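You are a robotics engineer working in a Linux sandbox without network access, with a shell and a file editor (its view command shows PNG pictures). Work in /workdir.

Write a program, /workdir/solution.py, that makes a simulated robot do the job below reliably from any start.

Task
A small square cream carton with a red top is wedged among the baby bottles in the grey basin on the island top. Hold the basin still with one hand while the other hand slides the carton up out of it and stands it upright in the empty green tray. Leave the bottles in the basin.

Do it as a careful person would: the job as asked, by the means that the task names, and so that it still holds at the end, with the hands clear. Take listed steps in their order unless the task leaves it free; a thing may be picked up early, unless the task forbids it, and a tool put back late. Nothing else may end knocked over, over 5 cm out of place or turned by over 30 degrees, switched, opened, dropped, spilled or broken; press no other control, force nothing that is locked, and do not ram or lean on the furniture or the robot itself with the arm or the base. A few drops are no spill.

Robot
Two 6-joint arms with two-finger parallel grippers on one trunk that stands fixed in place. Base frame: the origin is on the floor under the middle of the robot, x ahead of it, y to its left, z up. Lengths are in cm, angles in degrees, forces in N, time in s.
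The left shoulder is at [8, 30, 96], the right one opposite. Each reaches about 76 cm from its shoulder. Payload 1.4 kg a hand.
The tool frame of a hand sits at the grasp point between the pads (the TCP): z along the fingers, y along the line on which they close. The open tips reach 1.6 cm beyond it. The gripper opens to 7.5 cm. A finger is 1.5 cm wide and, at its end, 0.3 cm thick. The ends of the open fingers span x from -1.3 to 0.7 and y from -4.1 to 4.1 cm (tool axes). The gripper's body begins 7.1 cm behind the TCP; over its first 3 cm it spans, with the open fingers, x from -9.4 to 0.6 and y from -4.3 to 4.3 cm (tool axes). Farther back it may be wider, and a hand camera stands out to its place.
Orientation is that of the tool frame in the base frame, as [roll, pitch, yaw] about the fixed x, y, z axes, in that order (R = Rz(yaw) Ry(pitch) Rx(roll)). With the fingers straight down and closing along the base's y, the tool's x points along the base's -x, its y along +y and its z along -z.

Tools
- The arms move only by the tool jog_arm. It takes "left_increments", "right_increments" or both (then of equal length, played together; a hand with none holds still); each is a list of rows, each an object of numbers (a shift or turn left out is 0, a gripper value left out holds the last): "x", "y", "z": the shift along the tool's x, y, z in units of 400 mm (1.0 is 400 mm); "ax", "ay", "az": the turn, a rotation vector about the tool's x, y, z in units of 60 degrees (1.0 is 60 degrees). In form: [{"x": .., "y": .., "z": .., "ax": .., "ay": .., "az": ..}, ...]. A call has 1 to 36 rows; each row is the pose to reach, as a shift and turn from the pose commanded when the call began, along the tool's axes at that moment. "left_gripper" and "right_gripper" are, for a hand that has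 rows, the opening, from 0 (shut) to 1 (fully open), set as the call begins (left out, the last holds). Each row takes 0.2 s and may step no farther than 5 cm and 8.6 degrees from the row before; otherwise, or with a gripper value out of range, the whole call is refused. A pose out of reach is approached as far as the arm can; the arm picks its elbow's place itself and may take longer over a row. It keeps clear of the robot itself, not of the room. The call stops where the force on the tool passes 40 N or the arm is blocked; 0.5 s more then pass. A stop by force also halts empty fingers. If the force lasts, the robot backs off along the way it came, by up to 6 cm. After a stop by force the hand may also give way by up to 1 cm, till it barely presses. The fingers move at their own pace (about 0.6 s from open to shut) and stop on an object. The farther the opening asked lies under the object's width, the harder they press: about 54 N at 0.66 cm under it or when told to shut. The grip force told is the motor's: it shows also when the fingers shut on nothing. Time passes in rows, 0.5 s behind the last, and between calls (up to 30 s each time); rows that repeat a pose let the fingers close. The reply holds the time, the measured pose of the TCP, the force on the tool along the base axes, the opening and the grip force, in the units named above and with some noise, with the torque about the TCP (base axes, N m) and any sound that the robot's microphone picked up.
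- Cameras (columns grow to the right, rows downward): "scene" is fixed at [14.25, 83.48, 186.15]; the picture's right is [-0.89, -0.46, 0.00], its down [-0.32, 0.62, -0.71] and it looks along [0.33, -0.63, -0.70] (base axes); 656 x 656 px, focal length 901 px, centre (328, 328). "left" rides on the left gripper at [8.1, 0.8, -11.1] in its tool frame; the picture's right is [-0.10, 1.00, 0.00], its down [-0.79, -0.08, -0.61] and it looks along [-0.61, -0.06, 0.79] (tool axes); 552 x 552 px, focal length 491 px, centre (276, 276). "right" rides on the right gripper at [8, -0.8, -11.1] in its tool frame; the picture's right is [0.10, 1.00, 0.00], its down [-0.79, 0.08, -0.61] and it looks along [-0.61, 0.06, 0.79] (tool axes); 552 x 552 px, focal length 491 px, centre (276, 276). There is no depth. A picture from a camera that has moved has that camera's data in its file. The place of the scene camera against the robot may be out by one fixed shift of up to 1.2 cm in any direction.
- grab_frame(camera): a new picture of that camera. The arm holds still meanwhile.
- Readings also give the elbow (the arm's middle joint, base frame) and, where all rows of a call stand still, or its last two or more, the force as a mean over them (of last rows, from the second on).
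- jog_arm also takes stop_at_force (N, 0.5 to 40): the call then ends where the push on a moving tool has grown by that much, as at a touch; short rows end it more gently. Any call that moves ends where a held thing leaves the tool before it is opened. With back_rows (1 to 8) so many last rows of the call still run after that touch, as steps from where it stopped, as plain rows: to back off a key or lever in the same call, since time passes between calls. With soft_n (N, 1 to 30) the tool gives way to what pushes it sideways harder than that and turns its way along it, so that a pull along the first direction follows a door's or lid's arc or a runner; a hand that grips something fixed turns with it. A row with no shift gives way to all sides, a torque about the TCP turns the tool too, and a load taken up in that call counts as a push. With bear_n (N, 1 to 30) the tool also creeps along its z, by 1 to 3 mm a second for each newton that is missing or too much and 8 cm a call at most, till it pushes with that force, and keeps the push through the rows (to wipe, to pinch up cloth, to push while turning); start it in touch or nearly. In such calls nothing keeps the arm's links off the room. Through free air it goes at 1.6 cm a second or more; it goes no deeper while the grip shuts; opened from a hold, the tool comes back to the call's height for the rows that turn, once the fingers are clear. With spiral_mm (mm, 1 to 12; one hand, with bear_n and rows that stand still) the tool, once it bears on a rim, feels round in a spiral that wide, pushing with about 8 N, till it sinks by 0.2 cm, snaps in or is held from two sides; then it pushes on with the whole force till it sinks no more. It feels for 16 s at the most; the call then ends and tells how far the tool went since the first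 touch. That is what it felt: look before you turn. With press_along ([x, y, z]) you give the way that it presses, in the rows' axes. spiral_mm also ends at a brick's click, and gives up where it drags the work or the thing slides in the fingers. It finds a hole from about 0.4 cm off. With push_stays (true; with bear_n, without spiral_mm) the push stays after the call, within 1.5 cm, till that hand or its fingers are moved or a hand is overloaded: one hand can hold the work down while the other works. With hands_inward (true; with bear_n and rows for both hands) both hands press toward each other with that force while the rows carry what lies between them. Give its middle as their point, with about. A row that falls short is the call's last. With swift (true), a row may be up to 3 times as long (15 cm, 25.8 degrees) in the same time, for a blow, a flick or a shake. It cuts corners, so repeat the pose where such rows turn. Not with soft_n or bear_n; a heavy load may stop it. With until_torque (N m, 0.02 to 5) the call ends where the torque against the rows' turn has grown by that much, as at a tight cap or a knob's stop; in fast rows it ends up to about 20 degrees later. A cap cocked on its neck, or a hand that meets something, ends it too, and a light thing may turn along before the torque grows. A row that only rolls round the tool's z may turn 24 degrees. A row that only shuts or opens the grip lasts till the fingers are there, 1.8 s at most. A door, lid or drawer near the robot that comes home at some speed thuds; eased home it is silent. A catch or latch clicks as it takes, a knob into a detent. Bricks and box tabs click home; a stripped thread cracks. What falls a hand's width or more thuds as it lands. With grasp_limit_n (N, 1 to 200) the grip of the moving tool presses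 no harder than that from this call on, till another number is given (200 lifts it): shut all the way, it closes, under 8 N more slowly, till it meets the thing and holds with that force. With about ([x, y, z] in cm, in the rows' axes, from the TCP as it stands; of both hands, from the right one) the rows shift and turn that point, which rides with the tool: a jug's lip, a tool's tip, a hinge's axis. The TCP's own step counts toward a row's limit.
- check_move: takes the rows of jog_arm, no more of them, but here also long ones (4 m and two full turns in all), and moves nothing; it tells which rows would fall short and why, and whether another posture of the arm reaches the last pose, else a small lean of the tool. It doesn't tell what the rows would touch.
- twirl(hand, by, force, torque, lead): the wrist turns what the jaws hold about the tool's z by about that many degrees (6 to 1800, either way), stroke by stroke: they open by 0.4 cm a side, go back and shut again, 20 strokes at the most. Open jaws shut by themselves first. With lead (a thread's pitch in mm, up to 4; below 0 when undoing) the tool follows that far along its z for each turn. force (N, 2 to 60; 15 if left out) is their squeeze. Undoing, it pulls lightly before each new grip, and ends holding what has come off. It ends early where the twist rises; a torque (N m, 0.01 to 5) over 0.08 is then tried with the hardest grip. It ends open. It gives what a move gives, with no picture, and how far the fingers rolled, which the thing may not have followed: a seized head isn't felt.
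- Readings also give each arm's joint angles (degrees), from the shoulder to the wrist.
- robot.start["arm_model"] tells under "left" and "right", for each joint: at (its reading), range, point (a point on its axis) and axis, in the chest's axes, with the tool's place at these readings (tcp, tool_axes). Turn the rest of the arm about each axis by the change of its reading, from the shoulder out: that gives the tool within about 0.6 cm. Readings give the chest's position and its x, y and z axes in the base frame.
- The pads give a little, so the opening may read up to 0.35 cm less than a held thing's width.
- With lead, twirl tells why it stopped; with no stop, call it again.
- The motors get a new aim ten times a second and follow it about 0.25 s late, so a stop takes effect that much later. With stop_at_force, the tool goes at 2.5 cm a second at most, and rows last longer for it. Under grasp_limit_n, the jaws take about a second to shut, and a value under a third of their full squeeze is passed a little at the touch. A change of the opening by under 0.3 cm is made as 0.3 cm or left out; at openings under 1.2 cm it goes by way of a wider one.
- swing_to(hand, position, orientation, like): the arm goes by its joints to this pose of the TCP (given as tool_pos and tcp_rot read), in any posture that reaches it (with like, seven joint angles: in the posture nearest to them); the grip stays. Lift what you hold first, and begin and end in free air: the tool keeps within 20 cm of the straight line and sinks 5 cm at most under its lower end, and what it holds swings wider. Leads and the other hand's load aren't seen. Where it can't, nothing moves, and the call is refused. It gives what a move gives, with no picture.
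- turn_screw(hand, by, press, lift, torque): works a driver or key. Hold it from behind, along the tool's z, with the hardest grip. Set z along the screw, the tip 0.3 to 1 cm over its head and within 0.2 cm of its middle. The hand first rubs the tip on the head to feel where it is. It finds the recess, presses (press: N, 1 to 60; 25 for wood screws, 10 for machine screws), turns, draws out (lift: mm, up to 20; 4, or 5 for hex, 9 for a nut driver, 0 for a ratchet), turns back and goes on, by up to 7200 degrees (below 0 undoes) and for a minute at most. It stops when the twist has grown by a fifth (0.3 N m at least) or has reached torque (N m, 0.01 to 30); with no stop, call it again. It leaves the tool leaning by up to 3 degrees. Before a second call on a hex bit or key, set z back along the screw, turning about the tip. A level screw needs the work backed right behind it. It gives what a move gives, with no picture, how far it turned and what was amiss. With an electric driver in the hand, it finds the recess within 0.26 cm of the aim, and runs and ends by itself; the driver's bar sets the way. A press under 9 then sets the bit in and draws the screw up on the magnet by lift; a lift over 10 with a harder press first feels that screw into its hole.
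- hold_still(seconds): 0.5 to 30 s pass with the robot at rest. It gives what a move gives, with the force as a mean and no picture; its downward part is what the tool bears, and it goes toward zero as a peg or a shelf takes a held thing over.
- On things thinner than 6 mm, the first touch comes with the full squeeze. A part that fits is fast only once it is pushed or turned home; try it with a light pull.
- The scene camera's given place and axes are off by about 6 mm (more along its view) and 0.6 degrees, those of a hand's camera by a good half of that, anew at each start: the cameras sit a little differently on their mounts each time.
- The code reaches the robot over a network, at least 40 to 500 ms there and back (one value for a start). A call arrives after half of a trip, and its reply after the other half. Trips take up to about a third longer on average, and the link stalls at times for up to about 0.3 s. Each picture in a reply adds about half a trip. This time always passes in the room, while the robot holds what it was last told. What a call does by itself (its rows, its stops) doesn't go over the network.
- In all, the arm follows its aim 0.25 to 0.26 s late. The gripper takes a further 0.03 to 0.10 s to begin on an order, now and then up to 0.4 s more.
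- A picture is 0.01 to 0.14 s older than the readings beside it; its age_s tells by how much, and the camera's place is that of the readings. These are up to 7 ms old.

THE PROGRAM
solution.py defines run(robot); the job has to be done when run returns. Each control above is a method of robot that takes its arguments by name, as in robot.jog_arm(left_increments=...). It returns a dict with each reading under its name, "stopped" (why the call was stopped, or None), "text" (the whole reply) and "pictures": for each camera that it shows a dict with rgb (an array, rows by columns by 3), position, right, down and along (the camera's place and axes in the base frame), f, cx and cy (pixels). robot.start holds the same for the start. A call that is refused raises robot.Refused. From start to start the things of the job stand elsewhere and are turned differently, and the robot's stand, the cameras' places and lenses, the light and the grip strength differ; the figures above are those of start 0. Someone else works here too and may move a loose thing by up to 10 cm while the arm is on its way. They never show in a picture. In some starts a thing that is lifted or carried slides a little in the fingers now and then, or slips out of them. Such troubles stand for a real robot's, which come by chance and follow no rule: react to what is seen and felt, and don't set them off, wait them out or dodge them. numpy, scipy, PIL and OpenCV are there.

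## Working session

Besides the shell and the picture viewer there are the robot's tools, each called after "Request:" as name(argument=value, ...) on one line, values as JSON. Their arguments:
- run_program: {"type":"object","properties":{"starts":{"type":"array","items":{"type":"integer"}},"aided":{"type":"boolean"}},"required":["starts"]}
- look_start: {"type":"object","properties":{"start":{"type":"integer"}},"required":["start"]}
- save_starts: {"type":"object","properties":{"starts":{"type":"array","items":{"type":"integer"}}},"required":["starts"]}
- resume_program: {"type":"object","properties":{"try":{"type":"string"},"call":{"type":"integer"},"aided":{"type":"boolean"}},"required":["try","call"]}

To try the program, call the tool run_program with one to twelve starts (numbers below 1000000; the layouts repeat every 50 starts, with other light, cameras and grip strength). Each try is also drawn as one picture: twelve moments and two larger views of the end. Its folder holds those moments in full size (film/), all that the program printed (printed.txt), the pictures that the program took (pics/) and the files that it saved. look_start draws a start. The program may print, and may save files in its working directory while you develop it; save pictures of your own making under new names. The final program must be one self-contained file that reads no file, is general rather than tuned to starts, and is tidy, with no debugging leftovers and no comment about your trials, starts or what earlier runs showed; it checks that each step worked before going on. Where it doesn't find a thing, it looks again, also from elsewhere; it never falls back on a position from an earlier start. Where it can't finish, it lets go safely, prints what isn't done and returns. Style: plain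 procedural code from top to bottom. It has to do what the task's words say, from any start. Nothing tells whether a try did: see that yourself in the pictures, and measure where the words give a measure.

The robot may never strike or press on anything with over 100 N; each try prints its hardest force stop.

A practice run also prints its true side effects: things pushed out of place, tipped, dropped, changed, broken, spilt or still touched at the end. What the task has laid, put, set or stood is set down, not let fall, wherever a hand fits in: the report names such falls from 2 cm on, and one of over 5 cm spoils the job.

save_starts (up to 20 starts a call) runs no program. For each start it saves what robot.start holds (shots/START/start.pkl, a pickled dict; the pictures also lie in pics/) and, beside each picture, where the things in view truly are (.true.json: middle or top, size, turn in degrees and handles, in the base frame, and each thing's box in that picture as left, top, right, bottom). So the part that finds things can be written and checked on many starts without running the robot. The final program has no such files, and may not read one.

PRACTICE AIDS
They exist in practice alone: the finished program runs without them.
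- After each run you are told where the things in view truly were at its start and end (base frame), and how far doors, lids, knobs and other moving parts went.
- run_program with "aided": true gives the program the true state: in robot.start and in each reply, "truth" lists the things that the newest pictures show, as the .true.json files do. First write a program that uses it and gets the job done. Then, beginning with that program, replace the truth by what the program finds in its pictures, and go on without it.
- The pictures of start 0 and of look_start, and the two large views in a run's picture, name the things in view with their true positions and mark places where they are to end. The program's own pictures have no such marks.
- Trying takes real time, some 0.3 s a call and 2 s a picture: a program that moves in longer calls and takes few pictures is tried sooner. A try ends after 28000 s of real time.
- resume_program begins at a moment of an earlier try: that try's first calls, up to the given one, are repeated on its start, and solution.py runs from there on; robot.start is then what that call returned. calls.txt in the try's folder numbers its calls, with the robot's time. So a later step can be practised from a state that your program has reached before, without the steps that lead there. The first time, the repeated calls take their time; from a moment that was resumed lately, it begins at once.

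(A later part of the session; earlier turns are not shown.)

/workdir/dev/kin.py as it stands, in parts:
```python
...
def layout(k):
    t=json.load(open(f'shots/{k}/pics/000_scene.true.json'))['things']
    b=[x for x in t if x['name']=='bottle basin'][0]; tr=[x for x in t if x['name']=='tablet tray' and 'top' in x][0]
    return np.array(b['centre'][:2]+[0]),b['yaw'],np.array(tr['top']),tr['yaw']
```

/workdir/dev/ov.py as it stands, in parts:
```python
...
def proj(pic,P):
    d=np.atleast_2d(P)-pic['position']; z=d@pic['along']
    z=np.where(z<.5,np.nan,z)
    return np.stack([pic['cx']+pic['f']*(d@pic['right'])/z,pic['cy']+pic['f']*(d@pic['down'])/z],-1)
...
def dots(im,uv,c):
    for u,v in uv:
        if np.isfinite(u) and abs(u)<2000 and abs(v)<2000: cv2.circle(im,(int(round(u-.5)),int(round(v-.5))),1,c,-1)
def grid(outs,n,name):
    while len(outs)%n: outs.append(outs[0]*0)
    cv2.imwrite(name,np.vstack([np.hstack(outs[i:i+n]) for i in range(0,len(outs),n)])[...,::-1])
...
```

View /workdir/view/h.png

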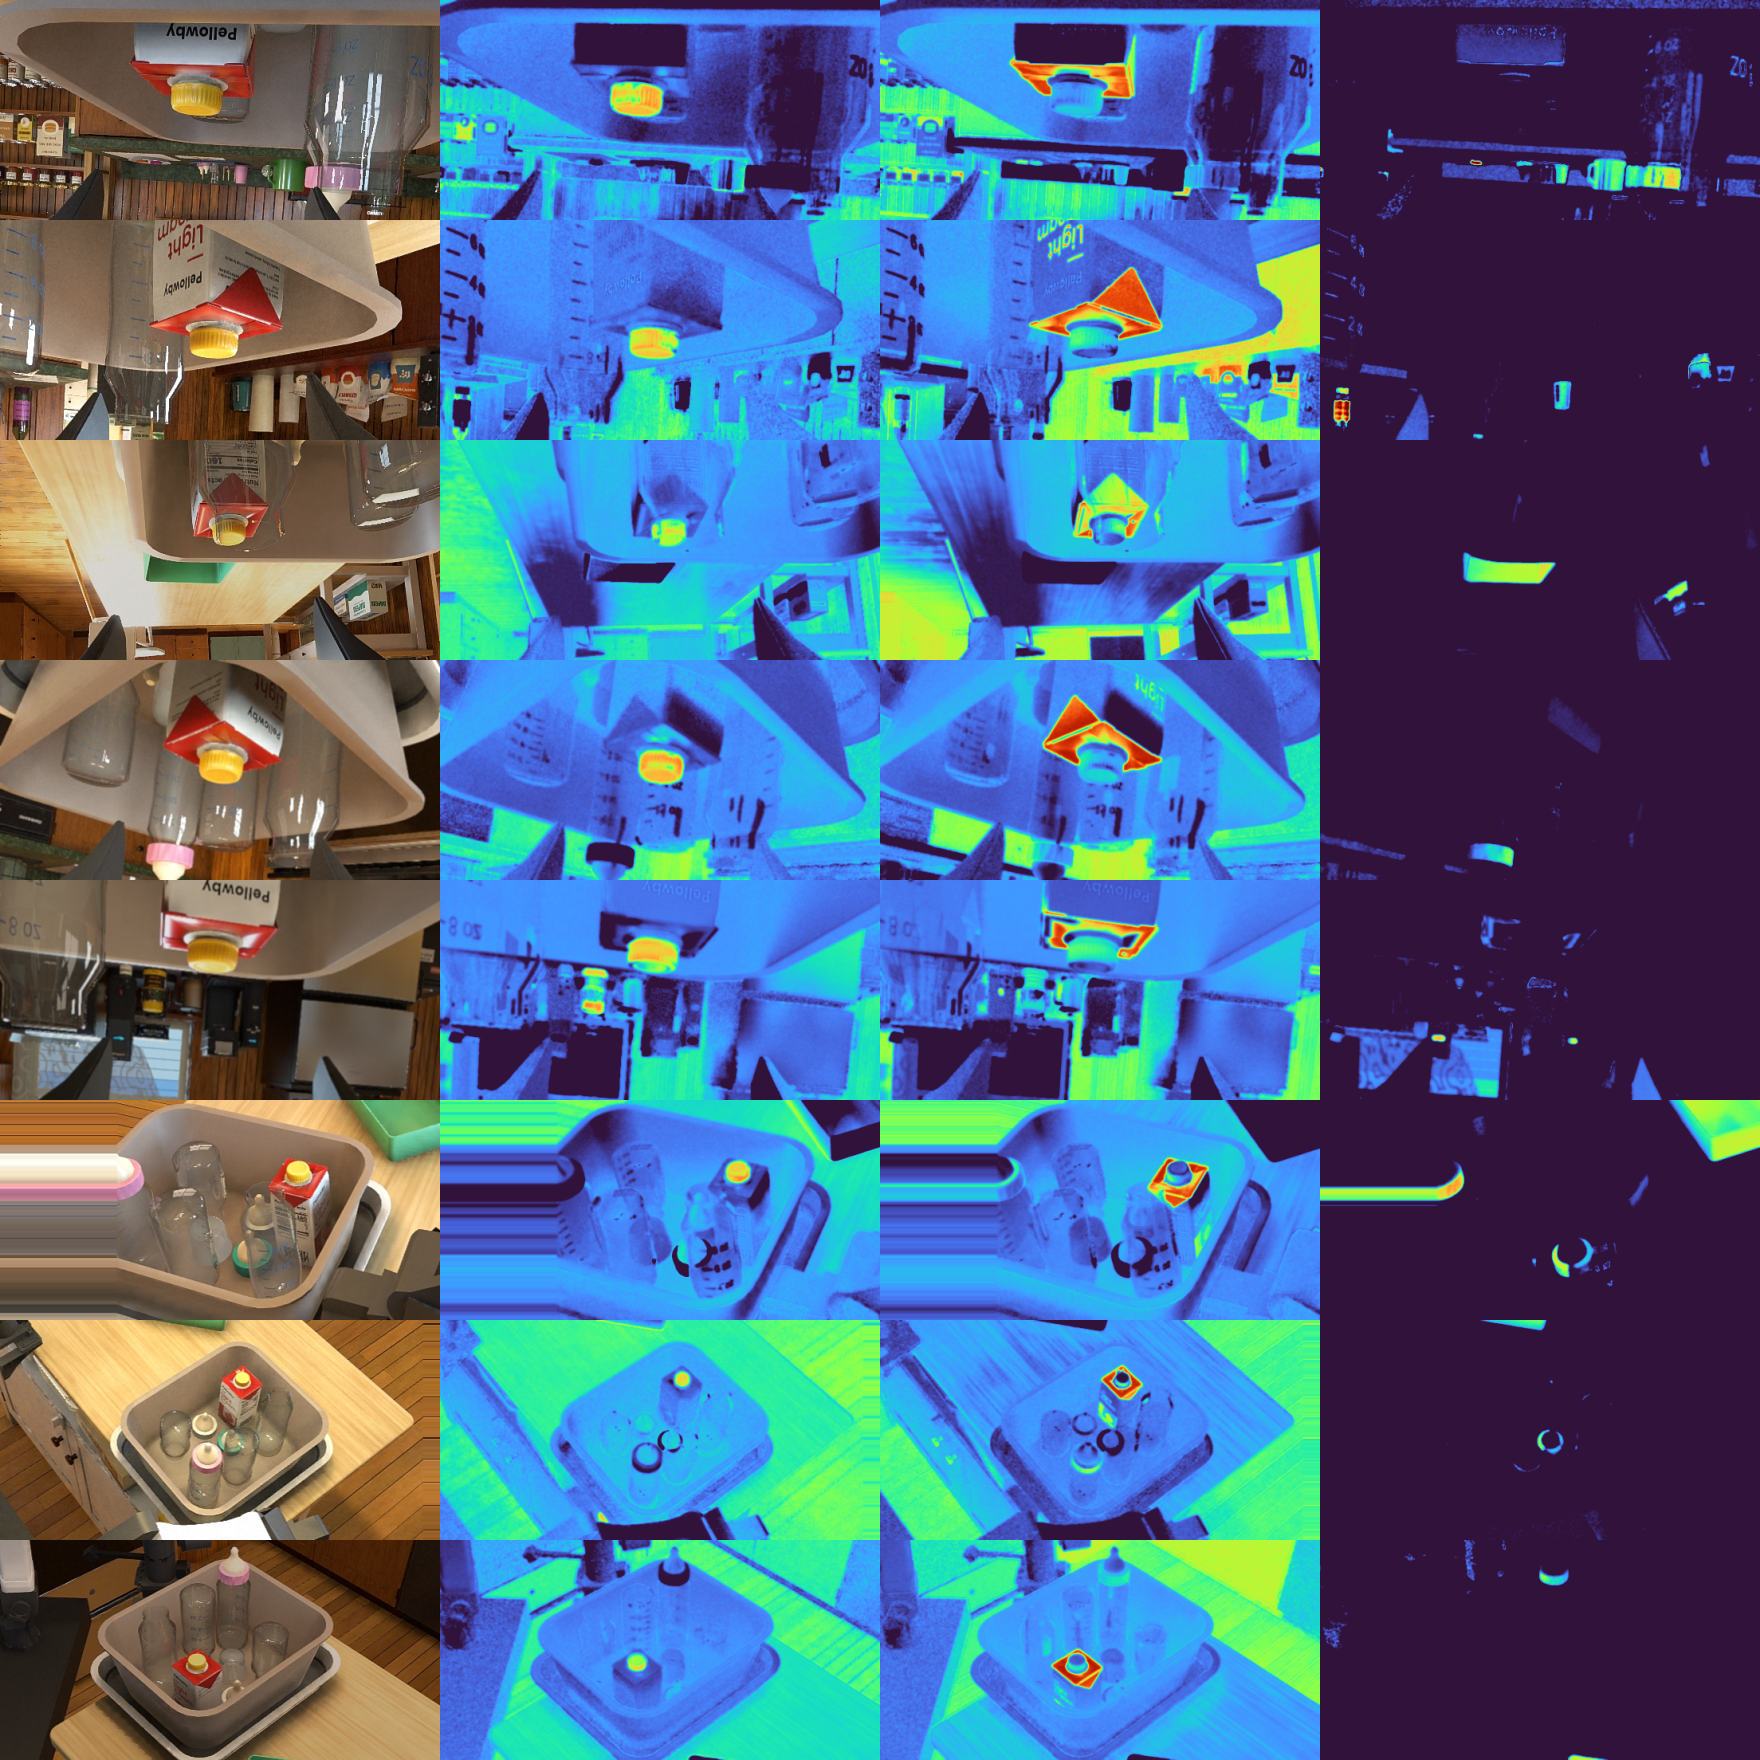

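```bash
cd /workdir; cat > dev/fit.py <<'E'
import sys,glob,time; sys.path.insert(0,'dev')
from ov import *
from scipy.ndimage import gaussian_filter1d, maximum_filter1d
SH=dict(lip=1.1,corner=4.5,a=15.,b=12.5,rimz=103.4,half=2.9,topz=103.3,capr=1.35,cap0=103.8,cap1=104.9)
def colours(pic):
    f=cv2.GaussianBlur(pic['rgb'].astype(np.float32),(0,0),.7); r,g,b=cv2.split(f)
    return dict(grey=np.log(f+25),yellow=(np.minimum(r,g)-b)/(r+20),red=(r-np.maximum(g,b))/(r+20),green=(g-r)/(g+20))
def loop(a,b,r,z,step):
    out=[]
    for k in range(4):
        ca,sa=np.cos(k*np.pi/2),np.sin(k*np.pi/2); u,v=(a,b) if k%2==0 else (b,a)
        n=max(1,int(2*(v-r)/step)); m=int(r*np.pi/2/step)
        part=[(u,(v-r)*(2*(i+.5)/n-1),1,0) for i in range(n)]
        part+=[(u-r+r*np.cos(t),v-r+r*np.sin(t),np.cos(t),np.sin(t)) for t in (np.arange(m)+.5)/max(m,1)*np.pi/2]
        out+=[(x*ca-y*sa,x*sa+y*ca,z,p*ca-q*sa,p*sa+q*ca,0) for x,y,p,q in part]
    out=np.array(out); return out[:,:3],out[:,3:]
def planar(x,y,yaw):
    T=np.eye(4); T[:3,:3]=Rot.from_euler('z',yaw,degrees=True).as_matrix(); T[:2,3]=x,y; return T
def app(T,P): return P@T[:3,:3].T+T[:3,3]
def flat_edge(pic,T,P,N):
    uv=proj(pic,app(T,P)); t=proj(pic,app(T,P+.05*np.cross([0,0,1],N)))-uv; o=proj(pic,app(T,P+.05*N))-uv
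    n=t[:,::-1]*[1,-1]; n/=np.linalg.norm(n,axis=1,keepdims=True)
    return n*np.sign((n*o).sum(1))[:,None]
def cap_edge(pic,T,sh):
    a=np.linspace(0,2*np.pi,48,endpoint=False); r=sh['capr']
    P=np.concatenate([np.stack([rr*np.cos(a),rr*np.sin(a),0*a+z],1) for rr,z in[(r-.08,sh['cap0']),(r,sh['cap0']+.1),(r-.03,sh['cap1']-.2),(r-.2,sh['cap1'])]])
    uv=proj(pic,app(T,P))
    h=cv2.convexHull(uv.astype(np.float32),returnPoints=False)[:,0]; h=np.append(h,h[0])
    s=np.r_[0,np.cumsum(np.linalg.norm(np.diff(uv[h],axis=0),axis=1))]
    at=lambda X,t:np.stack([np.interp(t%s[-1],s,X[h,i]) for i in range(X.shape[1])],1)
    t=np.linspace(0,s[-1],40,endpoint=False); d=at(uv,t+1.5)-at(uv,t-1.5); n=d[:,::-1]*[1,-1]; n/=np.linalg.norm(n,axis=1,keepdims=True)
    return at(P,t),n*np.sign((n*(at(uv,t)-uv.mean(0))).sum(1))[:,None]
def outlines(pic,Tb,Tc,sh):
    E=[]
    if Tb is not None:
        for w in(0,sh['lip']):
            P,N=loop(sh['a']-w,sh['b']-w,sh['corner']-w,sh['rimz'],.6); E.append((0,'grey',P,flat_edge(pic,Tb,P,N)))
    if Tc is not None:
        P,N=loop(sh['half'],sh['half'],0,sh['topz'],.4); E.append((1,'red',P,flat_edge(pic,Tc,P,N)))
        E.append((1,'yellow',*cap_edge(pic,Tc,sh)))
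    return E
def strengths(img,uv,n,span):
    s=np.arange(-span-1,span+2,dtype=np.float32); t=n[:,::-1]*[1,-1]; acc=0
    wide=(-4,-2,0,2,4) if img.ndim==3 else (-1.5,0,1.5)
    for k in wide:
        m=((uv+k*t-.5)[:,None]+s[None,:,None]*n[:,None]).astype(np.float32)
        acc=acc+cv2.remap(img,m[...,0],m[...,1],cv2.INTER_LINEAR,borderMode=cv2.BORDER_REPLICATE)/len(wide)
    d=(acc[:,:-2]-acc[:,2:])/2
    if img.ndim==3:
        g=np.linalg.norm(d,axis=2); return g/(g+.02+g.mean(1,keepdims=True))
    g=np.maximum(d,0); return 1.5*g*g/(g*g+.05**2)
def align(pic,col,place,x,sigma,sh=SH,spans=(40,20,8,5,5),seed=0,wide=None):
    """place(x)->(Tb,Tc) in the picture's frame"""
    rng=np.random.default_rng(seed); x=np.array(x,float); sigma=np.array(sigma,float); size=pic['rgb'].shape[0]
    spread=np.diag(sigma**2) if wide is None else wide
    for span in spans:
        T=place(x); Ts=[place(x+.01*e) for e in np.eye(len(x))]; G=[];J=[];K=[];keep=[]
        for j,(part,ch,P,n) in enumerate(outlines(pic,*T,sh)):
            uv=proj(pic,app(T[part],P)); ok=np.isfinite(uv+n).all(1)&(np.abs(uv-size/2)<size/2-4).all(1)
            if not ok.any(): continue
            P,n,uv=P[ok],n[ok],uv[ok]
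            G.append(strengths(col[ch],uv,n,span)); K.append(np.full(len(P),j)); keep.append((P,n,uv))
            J.append(np.stack([((proj(pic,app(t[part],P))-uv)*n).sum(1)/.01 for t in Ts],1))
        G,J,K=np.concatenate(G),np.concatenate(J),np.concatenate(K); rows=np.arange(len(G))
        if span>5:
            mean=np.zeros(len(x)); C=np.linalg.inv(np.linalg.inv(spread)+J.T@J/len(J)/(span/2.5)**2)
            for blur in np.geomspace(span/5,.8,7):
                B=np.pad(gaussian_filter1d(maximum_filter1d(G,2*int(blur)+1,axis=1),blur,axis=1),((0,0),(1,1)),constant_values=.2)
                D=np.vstack([mean,rng.multivariate_normal(mean,C,1500)])
                sc=B[rows,np.clip(np.rint(D@J.T).astype(int)+span+1,0,2*span+2)].sum(1)-.5*(((x+D)/sigma)**2).sum(1)
                top=D[np.argsort(-sc)[:40]]; mean=top[:15].mean(0); C=.25*C+np.cov(top.T)
            x=x+mean
        else:
            w=G*np.exp(-.5*(np.arange(-span,span+1)/3.)**2); i=np.clip(w.argmax(1),1,2*span-1)
            a,b,c=G[rows,i-1],G[rows,i],G[rows,i+1]; off=i-span+np.clip(.5*(a-c)/np.minimum(a-2*b+c,-1e-3),-1,1)
            d=np.zeros(len(x))
            for _ in range(6):
                w=np.clip(b-.25,0,1)/(1+((off-J@d)/1.2)**2)
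                H=J.T@(J*w[:,None])+np.diag(1/sigma**2); d=np.linalg.solve(H,J.T@(w*off)-x/sigma**2)
            x=x+d
    res=off-J@d; good=(b>.4)&(np.abs(res)<1.5)
    return x,dict(score=[round(good[K==j].mean(),2) for j in np.unique(K)],n=len(K),good=good,res=res,K=K,keep=keep,H=H,w=w,tot=w.sum())
def find_cap(pic,col,c):
    u=proj(pic,c)[0]; dist=np.linalg.norm(c-pic['position']); size=2.7*pic['f']/dist
    m=((col['yellow']>.4)&(col['red']<.4)).astype(np.uint8); m=cv2.morphologyEx(m,cv2.MORPH_OPEN,np.ones((3,3)))
    n,lab,st,ce=cv2.connectedComponentsWithStats(m); best=None
    for i in range(1,n):
        if not .15<st[i,4]/size**2<1.3 or np.linalg.norm(ce[i]-u)>110: continue
        x,y=ce[i].astype(int); k=int(size*1.2); red=(col['red'][max(0,y-k):y+k,max(0,x-k):x+k]>.5).sum()/size**2
        sc=min(red,.6)*col['yellow'][lab==i].mean()**2
        if best is None or sc>best[0]: best=(sc,ce[i]+.5)
    return best and best[1]
def correction(x,p):
    """true = C @ read"""
    C=np.eye(4); C[:3,:3]=Rot.from_rotvec(x[:3],degrees=True).as_matrix(); C[:3,3]=p+x[3:6]-C[:3,:3]@p; return C
def fit_view(e,Tb,Tc,sh=SH):
    pic=e['pic']; col=colours(pic); p=np.array(e['last'][e['cam']+'_tool_pos']); c=app(Tc,np.array([0,0,104.35]))
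    place=lambda x:(np.linalg.inv(correction(x,p))@Tb,np.linalg.inv(correction(x,p))@Tc)
    sig=np.array([4,4,4,.8,.8,.8]); u=find_cap(pic,col,c)
    if u is None: return None
    x=np.zeros(6); f=lambda x:proj(pic,app(place(x)[1],np.array([0,0,104.35])))[0]
    for _ in range(2):
        J=np.stack([(f(x+.01*k)-f(x))/.01 for k in np.eye(6)],1); C=np.linalg.inv(J.T@J/9+np.diag(1/sig**2)); x=C@J.T@(u-f(x)+J@x)/9
    r=[align(pic,col,place,x,sig,sh,wide=C,seed=s,spans=(30,12,5,5,5)) for s in range(3)]
    x,info=max(r,key=lambda a:a[1]['tot']); info['place']=place(x); info['all']=[a[0] for a in r]
    return x,info
def draw(pic,info):
    im=pic['rgb'].copy(); uv=np.concatenate([k[2] for k in info['keep']])
    dots(im,uv[info['good']],(0,255,0)); dots(im,uv[~info['good']],(0,0,255)); return im
def truth_T(k):
    b,yaw,_,_=layout(k); Tb=planar(b[0],b[1],yaw); return Tb,Tb@planar(8,4.5,0)
if __name__=='__main__':
    outs=[];R={}
    for k in (2,4,12,10,0,3):
        L=pickle.load(open(f'runs/004_start{k}/log.pkl','rb'))
        for i,e in enumerate(L):
            if e['cam']=='scene': continue
            t=time.time(); r=fit_view(e,*truth_T(k))
            if r is None: print(k,i,'no cap'); continue
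            x,info=r; R[k,i]=r
            print(k,i,e['cam'],e['tag'],np.round(x,2),np.array(info['score']),info['n'],np.round(np.ptp(info['all'],axis=0).max(),2),round(time.time()-t,1))
            if i%4==1: outs.append(draw(e['pic'],info)[:280][::-1,::-1])
    grid(outs,3,'view/h.png'); pickle.dump(R,open('dev/fits.pkl','wb'))
E
export OMP_NUM_THREADS=1; python3 dev/fit.py
```

```text
2 1 left (45, 16, 13, 0) [ 1.93  2.78 -0.22 -0.37  1.03  0.19] [0.86 0.58 0.2  0.52] 251 0.5 0.2
2 2 no cap
2 3 left (45, 9, 9, 0) [ 2.16  2.76 -0.12 -0.57  1.07  0.02] [0.83 0.67 0.38 0.38] 233 0.03 0.2
2 4 left (45, 16, 13, 0) [ 2.03  3.21 -0.92 -0.49  1.3   0.48] [0.72 0.63 0.41 0.52] 252 0.33 0.2
2 5 right (45, 16, 13, 0) [ 1.78 -1.01 -0.89  1.5   2.07 -0.87] [0.79 0.51 0.21 0.82] 318 0.01 0.2
2 6 right (55, 14, 9, 0) [ 1.49 -1.44 -0.55  0.74  1.75 -0.5 ] [0.9  0.59 0.25 0.22] 366 0.1 0.2
2 7 right (45, 9, 9, 0) [ 0.17 -1.51  2.16 -0.77  0.53  0.3 ] [0.48 0.29 0.43 0.57] 333 0.03 0.2
2 8 right (55, 8, 7, 0) [ 1.39 -0.66  0.34 -0.27  1.04  0.05] [0.67 0.53 0.48 0.6 ] 342 0.01 0.2
2 9 right (55, 8, 7, 15) [ 0.17 -1.11 -2.28 -0.88  1.15  0.18] [0.7  0.37 0.61 0.62] 339 3.61 0.2
2 10 right (55, 8, 7, -15) [ 1.28 -0.82 -0.52 -0.88  0.85  0.42] [0.49 0.63 0.5  0.42] 283 0.08 0.2
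2 11 right (62, 6, 6, 0) [ 1.35 -0.85 -0.26 -0.33  1.25  0.12] [0.86 0.68 0.61 0.65] 309 0.0 0.2
2 12 right (45, 16, 13, 0) [ 1.77 -1.72 -0.41  0.93  1.87 -1.1 ] [0.86 0.33 0.38 0.38] 388 0.01 0.2
4 1 left (45, 16, 13, 0) [ 0.95 -0.77  2.82 -0.74 -0.28  1.17] [0.55 0.35 0.66 0.5 ] 318 0.17 0.2
4 2 left (55, 14, 9, 0) [ 0.64 -0.73  1.5  -0.36  0.02  0.9 ] [0.65 0.61 0.52 0.4 ] 288 0.01 0.2
4 3 left (45, 9, 9, 0) [ 1.32 -0.75  2.09 -0.5  -0.29  0.92] [0.58 0.35 0.48 0.42] 272 0.12 0.2
4 4 left (55, 8, 7, 0) [ 0.78 -0.48  0.8  -0.26  0.    0.8 ] [0.51 0.7  0.5  0.38] 272 0.01 0.2
4 5 left (55, 8, 7, 15) [ 1.44 -1.2   1.5   0.27 -0.43  0.67] [0.59 0.53 0.5  0.68] 283 0.06 0.2
4 6 left (45, 16, 13, 0) [ 1.38 -0.72  2.27 -0.52 -0.43  1.08] [0.5  0.37 0.61 0.48] 299 0.06 0.2
4 7 right (45, 16, 13, 0) [-2.91 -0.06  1.12 -0.21 -0.61 -0.86] [0.89 0.12 0.45 0.35] 416 0.0 0.3
4 8 right (55, 14, 9, 0) [-3.07  0.07  1.12 -0.24 -0.71 -0.82] [0.9  0.12 0.34 0.52] 416 0.0 0.3
4 9 right (45, 9, 9, 0) [-3.07  0.07  1.44 -0.44 -0.64 -0.73] [0.91 0.14 0.38 0.25] 400 0.03 0.2
4 10 right (55, 8, 7, 0) [-3.28  0.12  1.08 -0.5  -0.72 -0.78] [0.93 0.15 0.36 0.52] 388 0.0 0.2
4 11 right (55, 8, 7, 15) [-3.12 -0.07  0.66 -0.56 -0.92 -0.58] [0.77 0.32 0.27 0.48] 357 0.0 0.2
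4 12 right (55, 8, 7, -15) [-2.96 -0.03  1.03  1.58  0.48 -1.39] [0.76 0.64 0.27 0.52] 372 0.01 0.2
4 13 right (62, 6, 6, 0) [-3.34 -0.    0.48 -0.43 -0.58 -0.97] [0.98 0.51 0.32 0.57] 358 0.01 0.2
4 14 right (45, 16, 13, 0) [-2.98 -0.03  1.36 -0.33 -0.47 -0.85] [0.86 0.14 0.45 0.32] 416 0.01 0.3
12 1 left (55, 14, 9, 0) [-0.22 -3.02 -2.17 -1.58  0.69  1.4 ] [0.63 0.37 0.64 0.55] 223 0.03 0.1
12 2 right (55, 14, 9, 0) [-0.53 -2.13  1.35 -0.62 -0.23  1.14] [0.38 0.64 0.52 0.25] 216 0.15 0.1
12 3 right (55, 8, 7, -15) [ 0.73 -0.27  1.56 -0.93  0.12  1.39] [0.89 0.24 0.38 0.4 ] 205 0.1 0.1
10 1 left (45, 16, 13, 0) [ 1.14  3.2  -0.64 -1.07  0.87  1.5 ] [0.91 0.61 0.39 0.57] 242 0.01 0.1
10 2 no cap
10 3 left (45, 9, 9, 0) [ 1.14  2.91 -0.54 -1.13  0.7   0.95] [0.85 0.73 0.45 0.65] 226 0.01 0.1
10 4 left (45, 16, 13, 0) [ 1.16  3.2  -0.49 -1.09  0.82  1.48] [0.87 0.63 0.43 0.62] 245 0.01 0.1
10 5 right (45, 16, 13, 0) [-0.66 -1.23  0.64  1.24  2.19 -0.93] [0.75 0.71 0.32 0.55] 387 0.01 0.2
10 6 right (55, 14, 9, 0) [-0.85 -1.4   0.28  1.07  2.14 -0.56] [0.85 0.84 0.27 0.6 ] 379 0.0 0.2
10 7 right (45, 9, 9, 0) [-2.6  -2.22 -0.51 -0.71  0.63  0.22] [0.62 0.29 0.55 0.68] 358 0.02 0.2
10 8 right (55, 8, 7, 0) [-0.95 -1.43  0.27  0.79  1.87 -0.47] [0.82 0.72 0.21 0.5 ] 348 1.95 0.2
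10 9 right (55, 8, 7, 15) [-1.44 -2.01  2.43  0.17  0.87 -0.14] [0.59 0.33 0.29 1.  ] 351 0.01 0.2
10 10 right (55, 8, 7, -15) [-1.04 -1.1   1.68 -0.02  0.12 -0.  ] [0.64 0.47 0.61 0.6 ] 334 0.02 0.2
10 11 right (62, 6, 6, 0) [-1.08 -1.25  1.72 -0.22  0.33 -0.06] [0.59 0.47 0.59 0.62] 347 0.01 0.2
10 12 right (45, 16, 13, 0) [-0.73 -1.23  0.68  1.23  2.22 -0.94] [0.76 0.71 0.32 0.5 ] 390 0.02 0.2
0 1 left (45, 16, 13, 0) [-0.53 -1.32 -0.31  1.4  -0.62 -0.47] [0.87 0.51 0.25 0.85] 325 0.02 0.2
0 2 left (55, 14, 9, 0) [ 0.15 -0.62 -1.2   1.31 -0.37  0.16] [0.8  0.75 0.12 0.68] 330 0.0 0.2
0 3 left (45, 9, 9, 0) [-0.7  -0.18  1.92 -1.2  -0.25  1.01] [0.6  0.29 0.43 0.45] 309 0.0 0.2
0 4 left (55, 8, 7, 0) [ 0.32 -0.42  0.13 -0.68 -0.04  0.62] [0.76 0.44 0.43 0.52] 314 0.02 0.2
0 5 left (55, 8, 7, 15) [-1.27 -0.01 -2.16 -1.48  0.44  0.84] [0.8  0.36 0.55 0.4 ] 323 0.01 0.2
0 6 left (55, 8, 7, -15) [-0.64  0.85 -2.03 -1.37  0.93  1.25] [0.58 0.54 0.41 0.35] 274 0.04 0.2
0 7 left (62, 6, 6, 0) [ 0.38 -0.28 -0.95 -0.92  0.34  0.65] [0.75 0.57 0.45 0.65] 305 0.19 0.2
0 8 left (45, 16, 13, 0) [-0.57 -1.61 -0.36  0.81 -0.3  -0.56] [0.88 0.52 0.38 0.38] 349 0.01 0.2
3 1 left (55, 14, 9, 0) [-2.8   6.12  2.98 -0.1   1.38 -0.59] [0.75 0.38 0.46 0.6 ] 259 0.05 0.2
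3 2 left (55, 8, 7, 0) [-3.02  6.19  2.94  0.21  1.36 -0.77] [0.84 0.35 0.43 0.62] 238 1.88 0.1
3 3 left (55, 8, 7, 15) [-3.8   5.04  3.04  0.15  1.39 -0.85] [0.87 0.33 0.41 0.57] 227 0.01 0.1
3 4 left (55, 8, 7, -15) [-2.28  7.44  3.43 -0.13  1.18 -0.57] [0.62 0.51 0.36 0.55] 253 0.08 0.2
3 5 left (62, 6, 6, 0) [-3.51  5.75  2.49  0.55  1.05 -1.22] [0.88 0.44 0.5  0.38] 244 0.02 0.1
3 6 right (45, 16, 13, 0) [ 0.25 -2.19 -1.4   1.12  1.34 -0.66] [1.   0.97 0.29 0.22] 220 0.04 0.1
3 7 right (55, 14, 9, 0) [-0.35 -1.21  0.34 -0.29  0.2   0.58] [0.66 0.68 0.5  0.6 ] 216 0.58 0.1
3 8 right (45, 9, 9, 0) [ 1.59  1.17  1.86 -0.9  -0.59  1.39] [0.91 0.53 0.7  0.55] 208 0.01 0.1
3 9 right (55, 8, 7, -15) [ 0.75  0.11  0.53 -1.32  0.14  0.99] [0.93 0.33 0.62 0.35] 206 2.7 0.1
3 10 right (45, 16, 13, 0) [ 0.19 -2.17 -1.29  1.13  1.61 -0.74] [1.   0.98 0.3  0.22] 222 0.01 0.1
```

View /workdir/view/h.png

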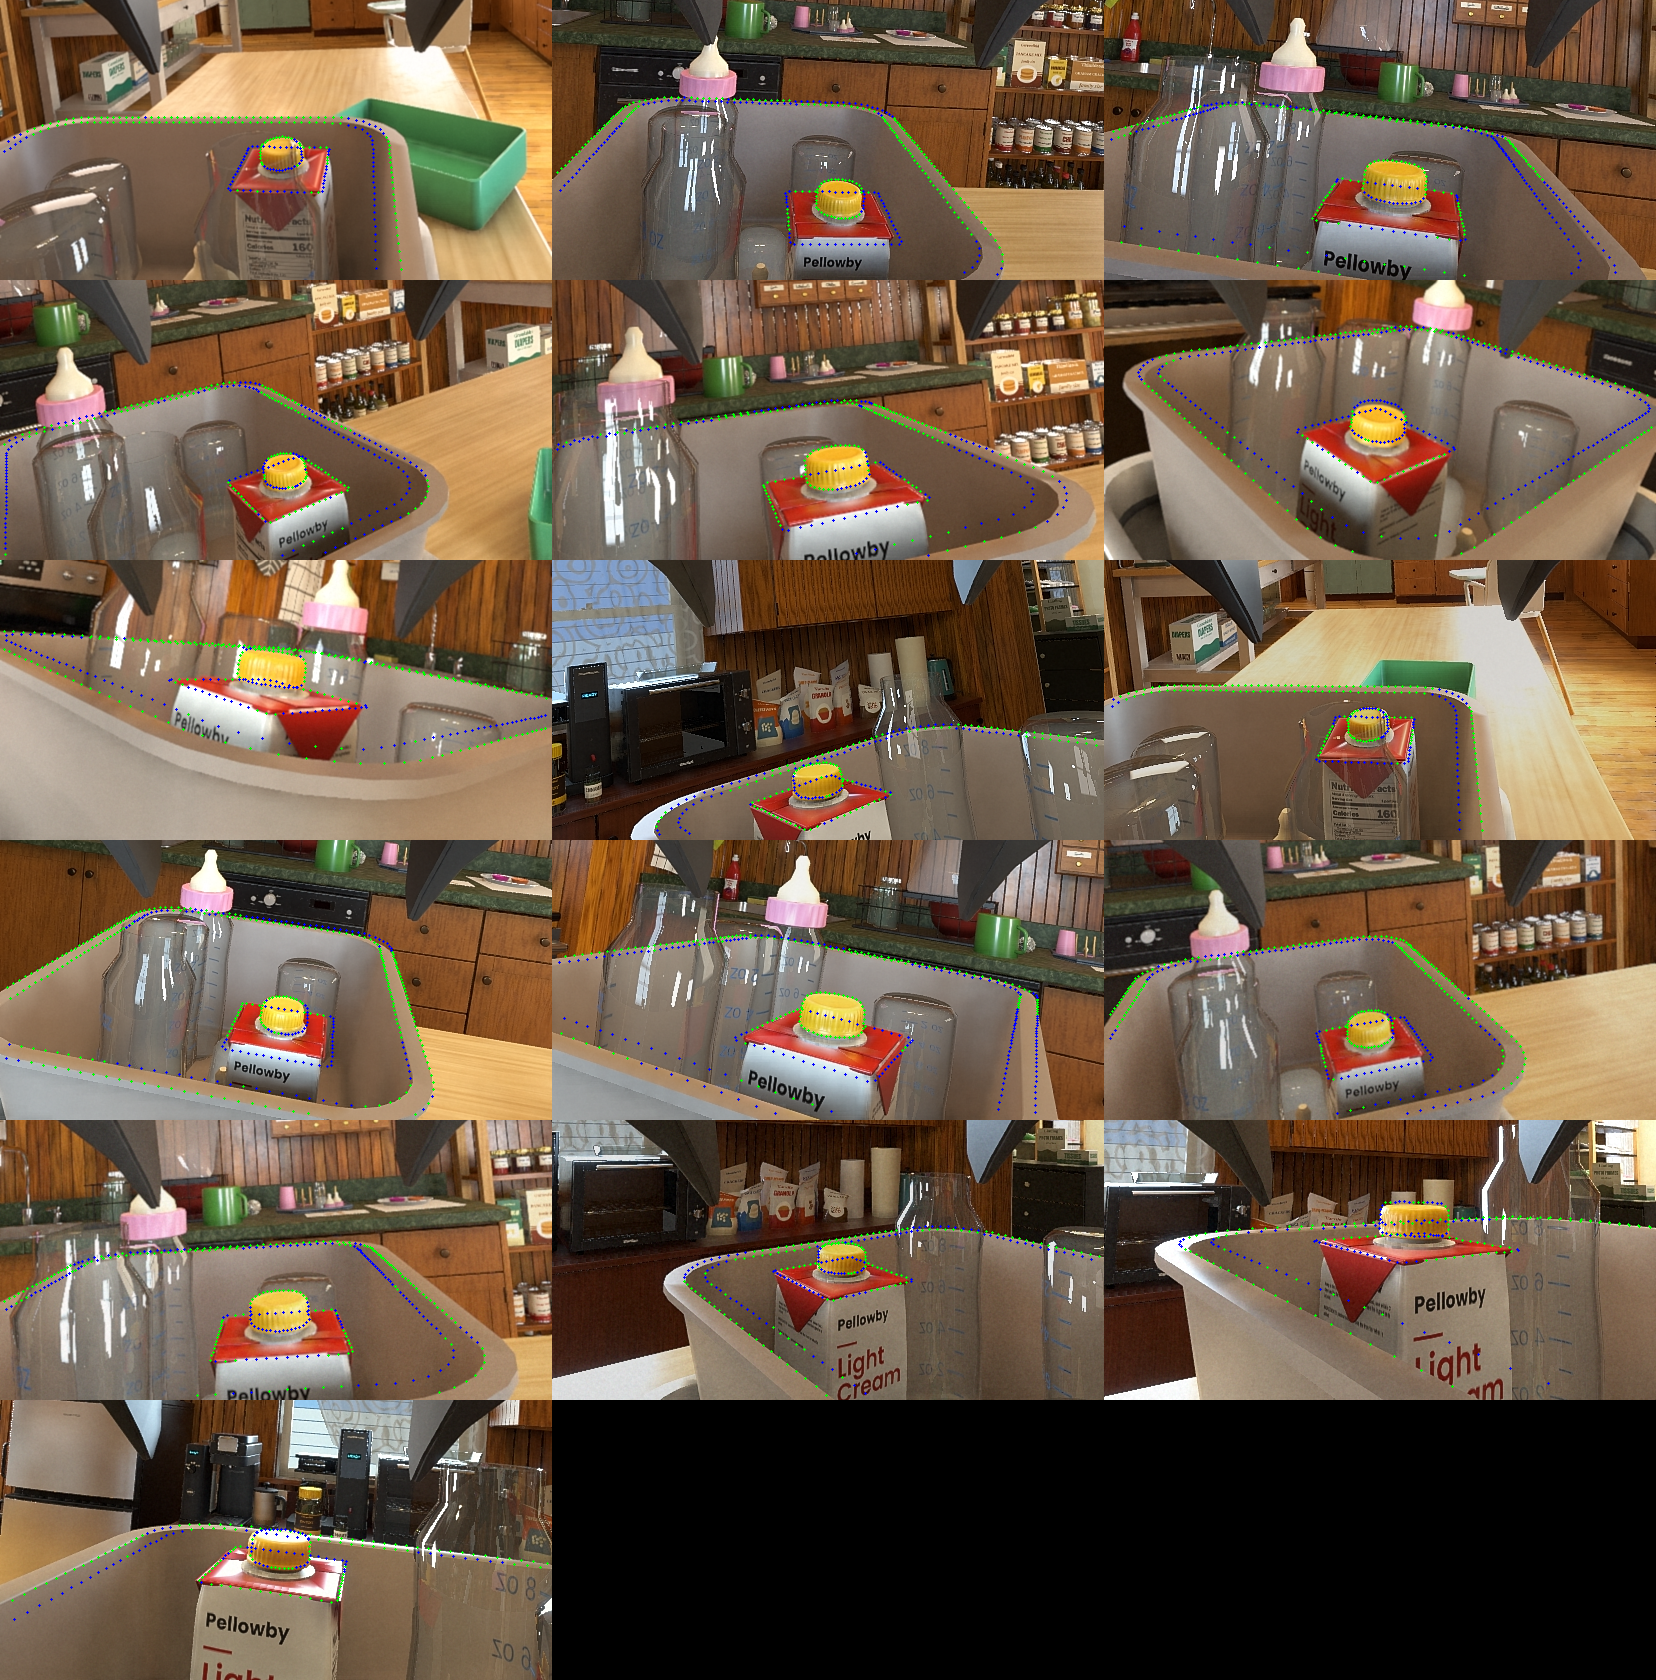

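```bash
cd /workdir; cat > dev/bundle.py <<'E'
import sys; sys.path.insert(0,'dev')
from fit import *
import fit
sh=dict(lip=1.1,corner=5.2,a=16.0,b=13.5,rimz=103.4,half=2.85,topz=103.3,capr=1.38,cap0=103.65,cap1=104.9)
views=[(k,e) for k in (2,4,12,10,0,3) for e in pickle.load(open(f'runs/004_start{k}/log.pkl','rb')) if e['cam']!='scene']
names=['lip','corner','a','b','half','topz','capr','cap0','cap1']
for it in range(5):
    A=np.eye(len(names))/.3**2; g=np.zeros(len(names)); tot=0; sc=[]
    for k,e in views:
        r=fit_view(e,*truth_T(k),sh)
        if r is None: continue
        x,info=r; pic=e['pic']; T=info['place']; tot+=info['tot']; sc.append(info['score'])
        p=np.array(e['last'][e['cam']+'_tool_pos']); Tb,Tc=truth_T(k)
        place=lambda x:(np.linalg.inv(correction(x,p))@Tb,np.linalg.inv(correction(x,p))@Tc)
        Js=[];Jx=[]
        for j,(P,n,uv) in enumerate(info['keep']):
            t=0 if j<2 else 1; u0=proj(pic,app(T[t],P))
            D=np.zeros((len(names),)+P.shape); sx,sy=np.sign(P[:,0]),np.sign(P[:,1])
            if j<2:
                w=sh['lip']*j; c=np.clip(P[:,:2],-np.array([sh['a'],sh['b']])+sh['corner'],np.array([sh['a'],sh['b']])-sh['corner']); N=P[:,:2]-c; N/=np.linalg.norm(N,axis=1,keepdims=True)
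                D[0,:,:2]=-N*j; D[1,:,:2]=N-np.stack([sx,sy],1); D[2,:,0]=sx; D[3,:,1]=sy
            elif j==2: D[4,:,:2]=P[:,:2]/sh['half']; D[5,:,2]=1
            else:
                D[6,:,:2]=P[:,:2]/sh['capr']; f=np.clip((P[:,2]-sh['cap0']-.1)/(sh['cap1']-sh['cap0']-.3),0,1); D[7,:,2]=1-f; D[8,:,2]=f
            Js.append(np.stack([((proj(pic,app(T[t],P+.01*d))-u0)*n).sum(1)/.01 for d in D],1))
            Jx.append(np.stack([((proj(pic,app(place(x+.01*d)[t],P))-u0)*n).sum(1)/.01 for d in np.eye(6)],1))
        Js,Jx=np.concatenate(Js),np.concatenate(Jx); w=np.sqrt(info['w']*(1+(info['res']/1.2)**2)/(1+(info['res']/2.5)**2))
        Js=Js*w[:,None];Jx=Jx*w[:,None];r=info['res']*w
        Js=Js-Jx@np.linalg.solve(Jx.T@Jx+np.eye(6)*.3,Jx.T@Js); A+=Js.T@Js; g+=Js.T@r
    d=np.linalg.solve(A,g)
    for n,v in zip(names,d): sh[n]=round(sh[n]+1.3*v,3)
    print(round(tot),np.mean(sc,0).round(2),{k:float(v) for k,v in sh.items()})
E
export OMP_NUM_THREADS=1; python3 dev/bundle.py
```

```text
6115 [0.78 0.66 0.6  0.85] {'lip': 1.046, 'corner': 5.29, 'a': 15.772, 'b': 13.128, 'rimz': 103.4, 'half': 2.716, 'topz': 103.389, 'capr': 1.361, 'cap0': 103.746, 'cap1': 104.886}
6464 [0.85 0.75 0.66 0.91] {'lip': 1.033, 'corner': 5.297, 'a': 15.639, 'b': 12.992, 'rimz': 103.4, 'half': 2.657, 'topz': 103.451, 'capr': 1.339, 'cap0': 103.797, 'cap1': 104.924}
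6728 [0.9  0.75 0.68 0.92] {'lip': 1.037, 'corner': 5.306, 'a': 15.643, 'b': 13.014, 'rimz': 103.4, 'half': 2.658, 'topz': 103.46, 'capr': 1.342, 'cap0': 103.802, 'cap1': 104.932}
6765 [0.91 0.75 0.68 0.93] {'lip': 1.039, 'corner': 5.319, 'a': 15.653, 'b': 13.031, 'rimz': 103.4, 'half': 2.661, 'topz': 103.46, 'capr': 1.344, 'cap0': 103.803, 'cap1': 104.934}
6769 [0.9  0.75 0.68 0.93] {'lip': 1.04, 'corner': 5.322, 'a': 15.655, 'b': 13.036, 'rimz': 103.4, 'half': 2.662, 'topz': 103.46, 'capr': 1.344, 'cap0': 103.804, 'cap1': 104.935}
```

```bash
cd /workdir; sed -i "s/loop(sh\['half'\],sh\['half'\]/loop(sh['half'],sh['halfy']/; s/^SH=.*/SH=dict(lip=1.04,corner=5.3,a=15.62,b=13.08,rimz=103.4,half=2.55,halfy=2.8,topz=103.46,capr=1.345,cap0=103.8,cap1=104.93)/" dev/fit.py
sed -i "s/^sh=.*/sh=dict(SH)/; s/'cap1'\]$/'cap1','halfy']/; s/D\[4,:,:2\]=P\[:,:2\]\/sh\['half'\]/D[4,:,0]=P[:,0]\/sh['half']; D[9,:,1]=P[:,1]\/sh['halfy']/; s/range(5)/range(4)/" dev/bundle.py
export OMP_NUM_THREADS=1; python3 dev/bundle.py; python3 dev/fit.py
```

```text
6447 [0.88 0.76 0.64 0.92] {'lip': 1.049, 'corner': 5.355, 'a': 15.705, 'b': 13.152, 'rimz': 103.4, 'half': 2.635, 'halfy': 2.785, 'topz': 103.444, 'capr': 1.357, 'cap0': 103.81, 'cap1': 104.95}
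6746 [0.89 0.77 0.64 0.92] {'lip': 1.05, 'corner': 5.367, 'a': 15.709, 'b': 13.141, 'rimz': 103.4, 'half': 2.651, 'halfy': 2.75, 'topz': 103.452, 'capr': 1.358, 'cap0': 103.809, 'cap1': 104.949}
6775 [0.9  0.75 0.67 0.93] {'lip': 1.046, 'corner': 5.346, 'a': 15.673, 'b': 13.093, 'rimz': 103.4, 'half': 2.645, 'halfy': 2.705, 'topz': 103.461, 'capr': 1.352, 'cap0': 103.811, 'cap1': 104.947}
6782 [0.9  0.76 0.68 0.92] {'lip': 1.045, 'corner': 5.337, 'a': 15.668, 'b': 13.088, 'rimz': 103.4, 'half': 2.644, 'halfy': 2.691, 'topz': 103.461, 'capr': 1.351, 'cap0': 103.811, 'cap1': 104.946}
2 1 left (45, 16, 13, 0) [ 0.91  0.9   0.7   0.73  0.08 -1.22] [0.99 0.95 0.76 0.92] 245 0.01 0.2
2 2 no cap
2 3 left (45, 9, 9, 0) [ 1.12  1.07  0.59  0.55  0.15 -1.  ] [0.93 1.   0.82 0.85] 229 0.0 0.2
2 4 left (45, 16, 13, 0) [ 0.91  0.94  0.61  0.69  0.05 -1.21] [0.99 0.95 0.78 0.85] 244 0.01 0.2
2 5 right (45, 16, 13, 0) [ 1.24 -1.43 -0.98  0.35  1.38 -0.18] [0.96 0.49 0.72 0.98] 319 0.03 0.2
2 6 right (55, 14, 9, 0) [ 1.19 -1.26 -0.83  0.21  1.42 -0.04] [0.98 0.7  0.74 1.  ] 366 0.0 0.2
2 7 right (45, 9, 9, 0) [ 1.12 -1.54 -0.63  0.13  1.53 -0.23] [1.  0.5 0.8 1. ] 293 0.01 0.2
2 8 right (55, 8, 7, 0) [ 1.15 -1.18 -0.95  0.07  1.49 -0.04] [0.96 0.86 0.76 0.95] 326 0.0 0.2
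2 9 right (55, 8, 7, 15) [ 0.76 -0.82 -1.17 -0.24  1.53  0.02] [0.95 0.78 0.86 1.  ] 318 0.0 0.2
2 10 right (55, 8, 7, -15) [ 1.21 -1.58 -1.53  0.27  1.37  0.05] [0.76 0.94 0.42 0.98] 264 0.02 0.2
2 11 right (62, 6, 6, 0) [ 1.19 -1.2  -0.98  0.02  1.54  0.11] [0.92 0.93 0.62 0.92] 292 0.0 0.2
2 12 right (45, 16, 13, 0) [ 1.15 -1.32 -0.89  0.26  1.56 -0.2 ] [0.99 0.57 0.68 0.95] 360 0.0 0.2
4 1 left (45, 16, 13, 0) [ 0.07 -1.55  1.26  0.78 -0.48  0.16] [0.85 0.68 0.68 0.82] 278 0.02 0.2
4 2 left (55, 14, 9, 0) [-0.06 -1.24  0.85  0.79 -0.44  0.4 ] [0.75 0.93 0.62 0.9 ] 280 0.0 0.2
4 3 left (45, 9, 9, 0) [ 0.19 -1.27  0.6   0.8  -0.62  0.22] [0.68 0.94 0.5  0.82] 262 0.01 0.2
4 4 left (55, 8, 7, 0) [ 0.02 -1.13  0.55  0.73 -0.55  0.38] [0.64 0.95 0.52 0.9 ] 266 0.08 0.2
4 5 left (55, 8, 7, 15) [ 0.07 -1.57  0.91  0.87 -0.37  0.47] [0.85 0.91 0.72 0.88] 273 0.0 0.2
4 6 left (45, 16, 13, 0) [ 0.1  -1.3   0.72  0.88 -0.46  0.18] [0.67 0.88 0.76 0.82] 286 0.07 0.2
4 7 right (45, 16, 13, 0) [-2.8  -0.17  1.31  0.19 -0.27 -0.88] [0.76 0.51 0.5  1.  ] 422 0.0 0.3
4 8 right (55, 14, 9, 0) [-2.94 -0.02  1.42  0.3  -0.28 -0.92] [0.76 0.66 0.52 1.  ] 417 0.01 0.3
4 9 right (45, 9, 9, 0) [-2.84  0.09  1.65  0.02 -0.22 -0.78] [0.77 0.55 0.48 1.  ] 375 0.1 0.2
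4 10 right (55, 8, 7, 0) [-3.09  0.    1.34  0.06 -0.22 -0.89] [0.84 0.7  0.52 1.  ] 371 0.01 0.2
4 11 right (55, 8, 7, 15) [-2.66 -0.26  0.98  0.03 -0.15 -0.85] [0.75 0.73 0.42 1.  ] 343 0.0 0.2
4 12 right (55, 8, 7, -15) [-3.33  0.2   1.3   0.2  -0.44 -0.86] [0.77 0.72 0.4  1.  ] 380 0.0 0.2
4 13 right (62, 6, 6, 0) [-3.3  -0.05  0.81  0.02 -0.21 -0.98] [0.91 0.9  0.52 0.88] 331 0.0 0.2
4 14 right (45, 16, 13, 0) [-2.85 -0.15  1.57  0.1  -0.12 -0.9 ] [0.76 0.51 0.54 1.  ] 422 0.0 0.3
12 1 left (55, 14, 9, 0) [-1.2  -3.22 -2.18 -0.09 -0.2   0.79] [1.   0.21 0.56 0.98] 215 0.01 0.2
12 2 right (55, 14, 9, 0) [ 0.57 -1.45  1.32  0.67  0.24  0.97] [0.6  0.53 0.54 0.95] 206 0.04 0.1
12 3 right (55, 8, 7, -15) [ 0.48 -1.01  1.39  0.52  0.31  0.92] [0.74 0.73 0.5  0.95] 195 0.01 0.1
10 1 left (45, 16, 13, 0) [-0.61  0.92 -0.01 -0.27  0.27 -0.17] [0.88 0.95 0.84 0.9 ] 239 0.0 0.2
10 2 no cap
10 3 left (45, 9, 9, 0) [-0.58  0.96 -0.27 -0.37  0.25 -0.09] [0.81 1.   0.76 0.82] 225 0.0 0.2
10 4 left (45, 16, 13, 0) [-0.61  0.98 -0.05 -0.25  0.26 -0.16] [0.92 0.95 0.86 0.88] 240 0.0 0.2
10 5 right (45, 16, 13, 0) [-0.97 -1.69  0.53  0.14  0.98 -0.2 ] [0.99 0.67 0.86 1.  ] 393 0.0 0.2
10 6 right (55, 14, 9, 0) [-1.11 -1.66  0.26  0.08  0.92 -0.11] [0.99 0.82 0.84 1.  ] 384 0.0 0.2
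10 7 right (45, 9, 9, 0) [-0.98 -1.64  0.43  0.08  0.92 -0.22] [0.97 0.66 0.86 1.  ] 336 0.0 0.2
10 8 right (55, 8, 7, 0) [-1.19 -1.62  0.21  0.02  0.87 -0.14] [0.98 0.8  0.84 1.  ] 353 0.0 0.2
10 9 right (55, 8, 7, 15) [-1.02 -1.58  0.14 -0.03  0.96 -0.13] [1.   0.73 0.56 1.  ] 339 0.0 0.2
10 10 right (55, 8, 7, -15) [-1.32 -1.74  0.16  0.32  0.7  -0.14] [0.96 0.89 0.78 1.  ] 316 0.0 0.2
10 11 right (62, 6, 6, 0) [-1.28 -1.56  0.03 -0.11  0.75 -0.06] [0.99 0.83 0.82 1.  ] 328 0.0 0.2
10 12 right (45, 16, 13, 0) [-1.03 -1.68  0.56  0.13  1.   -0.22] [0.98 0.67 0.86 1.  ] 394 0.0 0.2
0 1 left (45, 16, 13, 0) [-0.6  -0.79 -1.1  -0.08 -0.15  0.51] [0.91 0.67 0.6  0.98] 326 0.02 0.2
0 2 left (55, 14, 9, 0) [-0.51 -0.58 -1.6  -0.15  0.06  0.58] [0.87 0.88 0.58 0.95] 332 0.11 0.2
0 3 left (45, 9, 9, 0) [-0.79 -0.33 -1.65  0.06  0.25  0.54] [0.61 0.91 0.7  0.92] 280 0.0 0.2
0 4 left (55, 8, 7, 0) [-0.47 -0.52 -1.51 -0.16  0.21  0.56] [0.87 0.93 0.66 0.9 ] 299 0.01 0.2
0 5 left (55, 8, 7, 15) [-0.2  -0.28 -1.53 -0.26  0.21  0.52] [0.95 0.77 0.78 1.  ] 304 0.0 0.2
0 6 left (55, 8, 7, -15) [-0.64 -0.59 -2.08 -0.25  0.24  0.7 ] [0.66 0.99 0.36 0.9 ] 266 0.01 0.2
0 7 left (62, 6, 6, 0) [-0.22 -0.46 -2.11 -0.38  0.44  0.6 ] [0.82 0.91 0.38 0.95] 289 0.05 0.2
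0 8 left (45, 16, 13, 0) [-0.57 -0.7  -0.93 -0.04  0.02  0.52] [0.92 0.71 0.6  0.95] 341 0.0 0.2
3 1 left (55, 14, 9, 0) [-3.4   5.92  2.57  1.04  0.66 -0.99] [1.   0.38 0.5  0.92] 251 0.0 0.2
3 2 left (55, 8, 7, 0) [-3.4   5.84  2.83  0.99  0.74 -1.01] [1.   0.47 0.52 0.92] 232 0.03 0.2
3 3 left (55, 8, 7, 15) [-3.73  4.58  3.01  1.17  0.9  -1.07] [0.98 0.6  0.44 0.82] 221 0.0 0.2
3 4 left (55, 8, 7, -15) [-2.84  6.85  2.95  0.66  0.31 -0.9 ] [0.91 0.64 0.44 0.9 ] 246 0.0 0.2
3 5 left (62, 6, 6, 0) [-3.36  6.12  1.86  1.14  0.78 -1.13] [0.93 0.82 0.48 0.7 ] 237 0.04 0.2
3 6 right (45, 16, 13, 0) [ 0.62 -0.91 -0.17  0.79  0.55  0.32] [1.   0.98 0.7  0.88] 218 0.0 0.2
3 7 right (55, 14, 9, 0) [ 0.79 -0.54  0.56  0.61  0.28  0.56] [0.7  0.59 0.54 0.9 ] 209 0.34 0.2
3 8 right (45, 9, 9, 0) [ 0.61 -0.95 -0.18  0.58  0.87  0.26] [1.   0.98 0.6  0.9 ] 195 0.01 0.1
3 9 right (55, 8, 7, -15) [ 0.56 -0.4   0.54  0.32  0.34  0.57] [0.85 0.69 0.56 0.42] 194 0.01 0.2
3 10 right (45, 16, 13, 0) [ 0.63 -0.79  0.2   0.7   0.66  0.32] [0.98 0.98 0.64 0.88] 220 0.0 0.2
```

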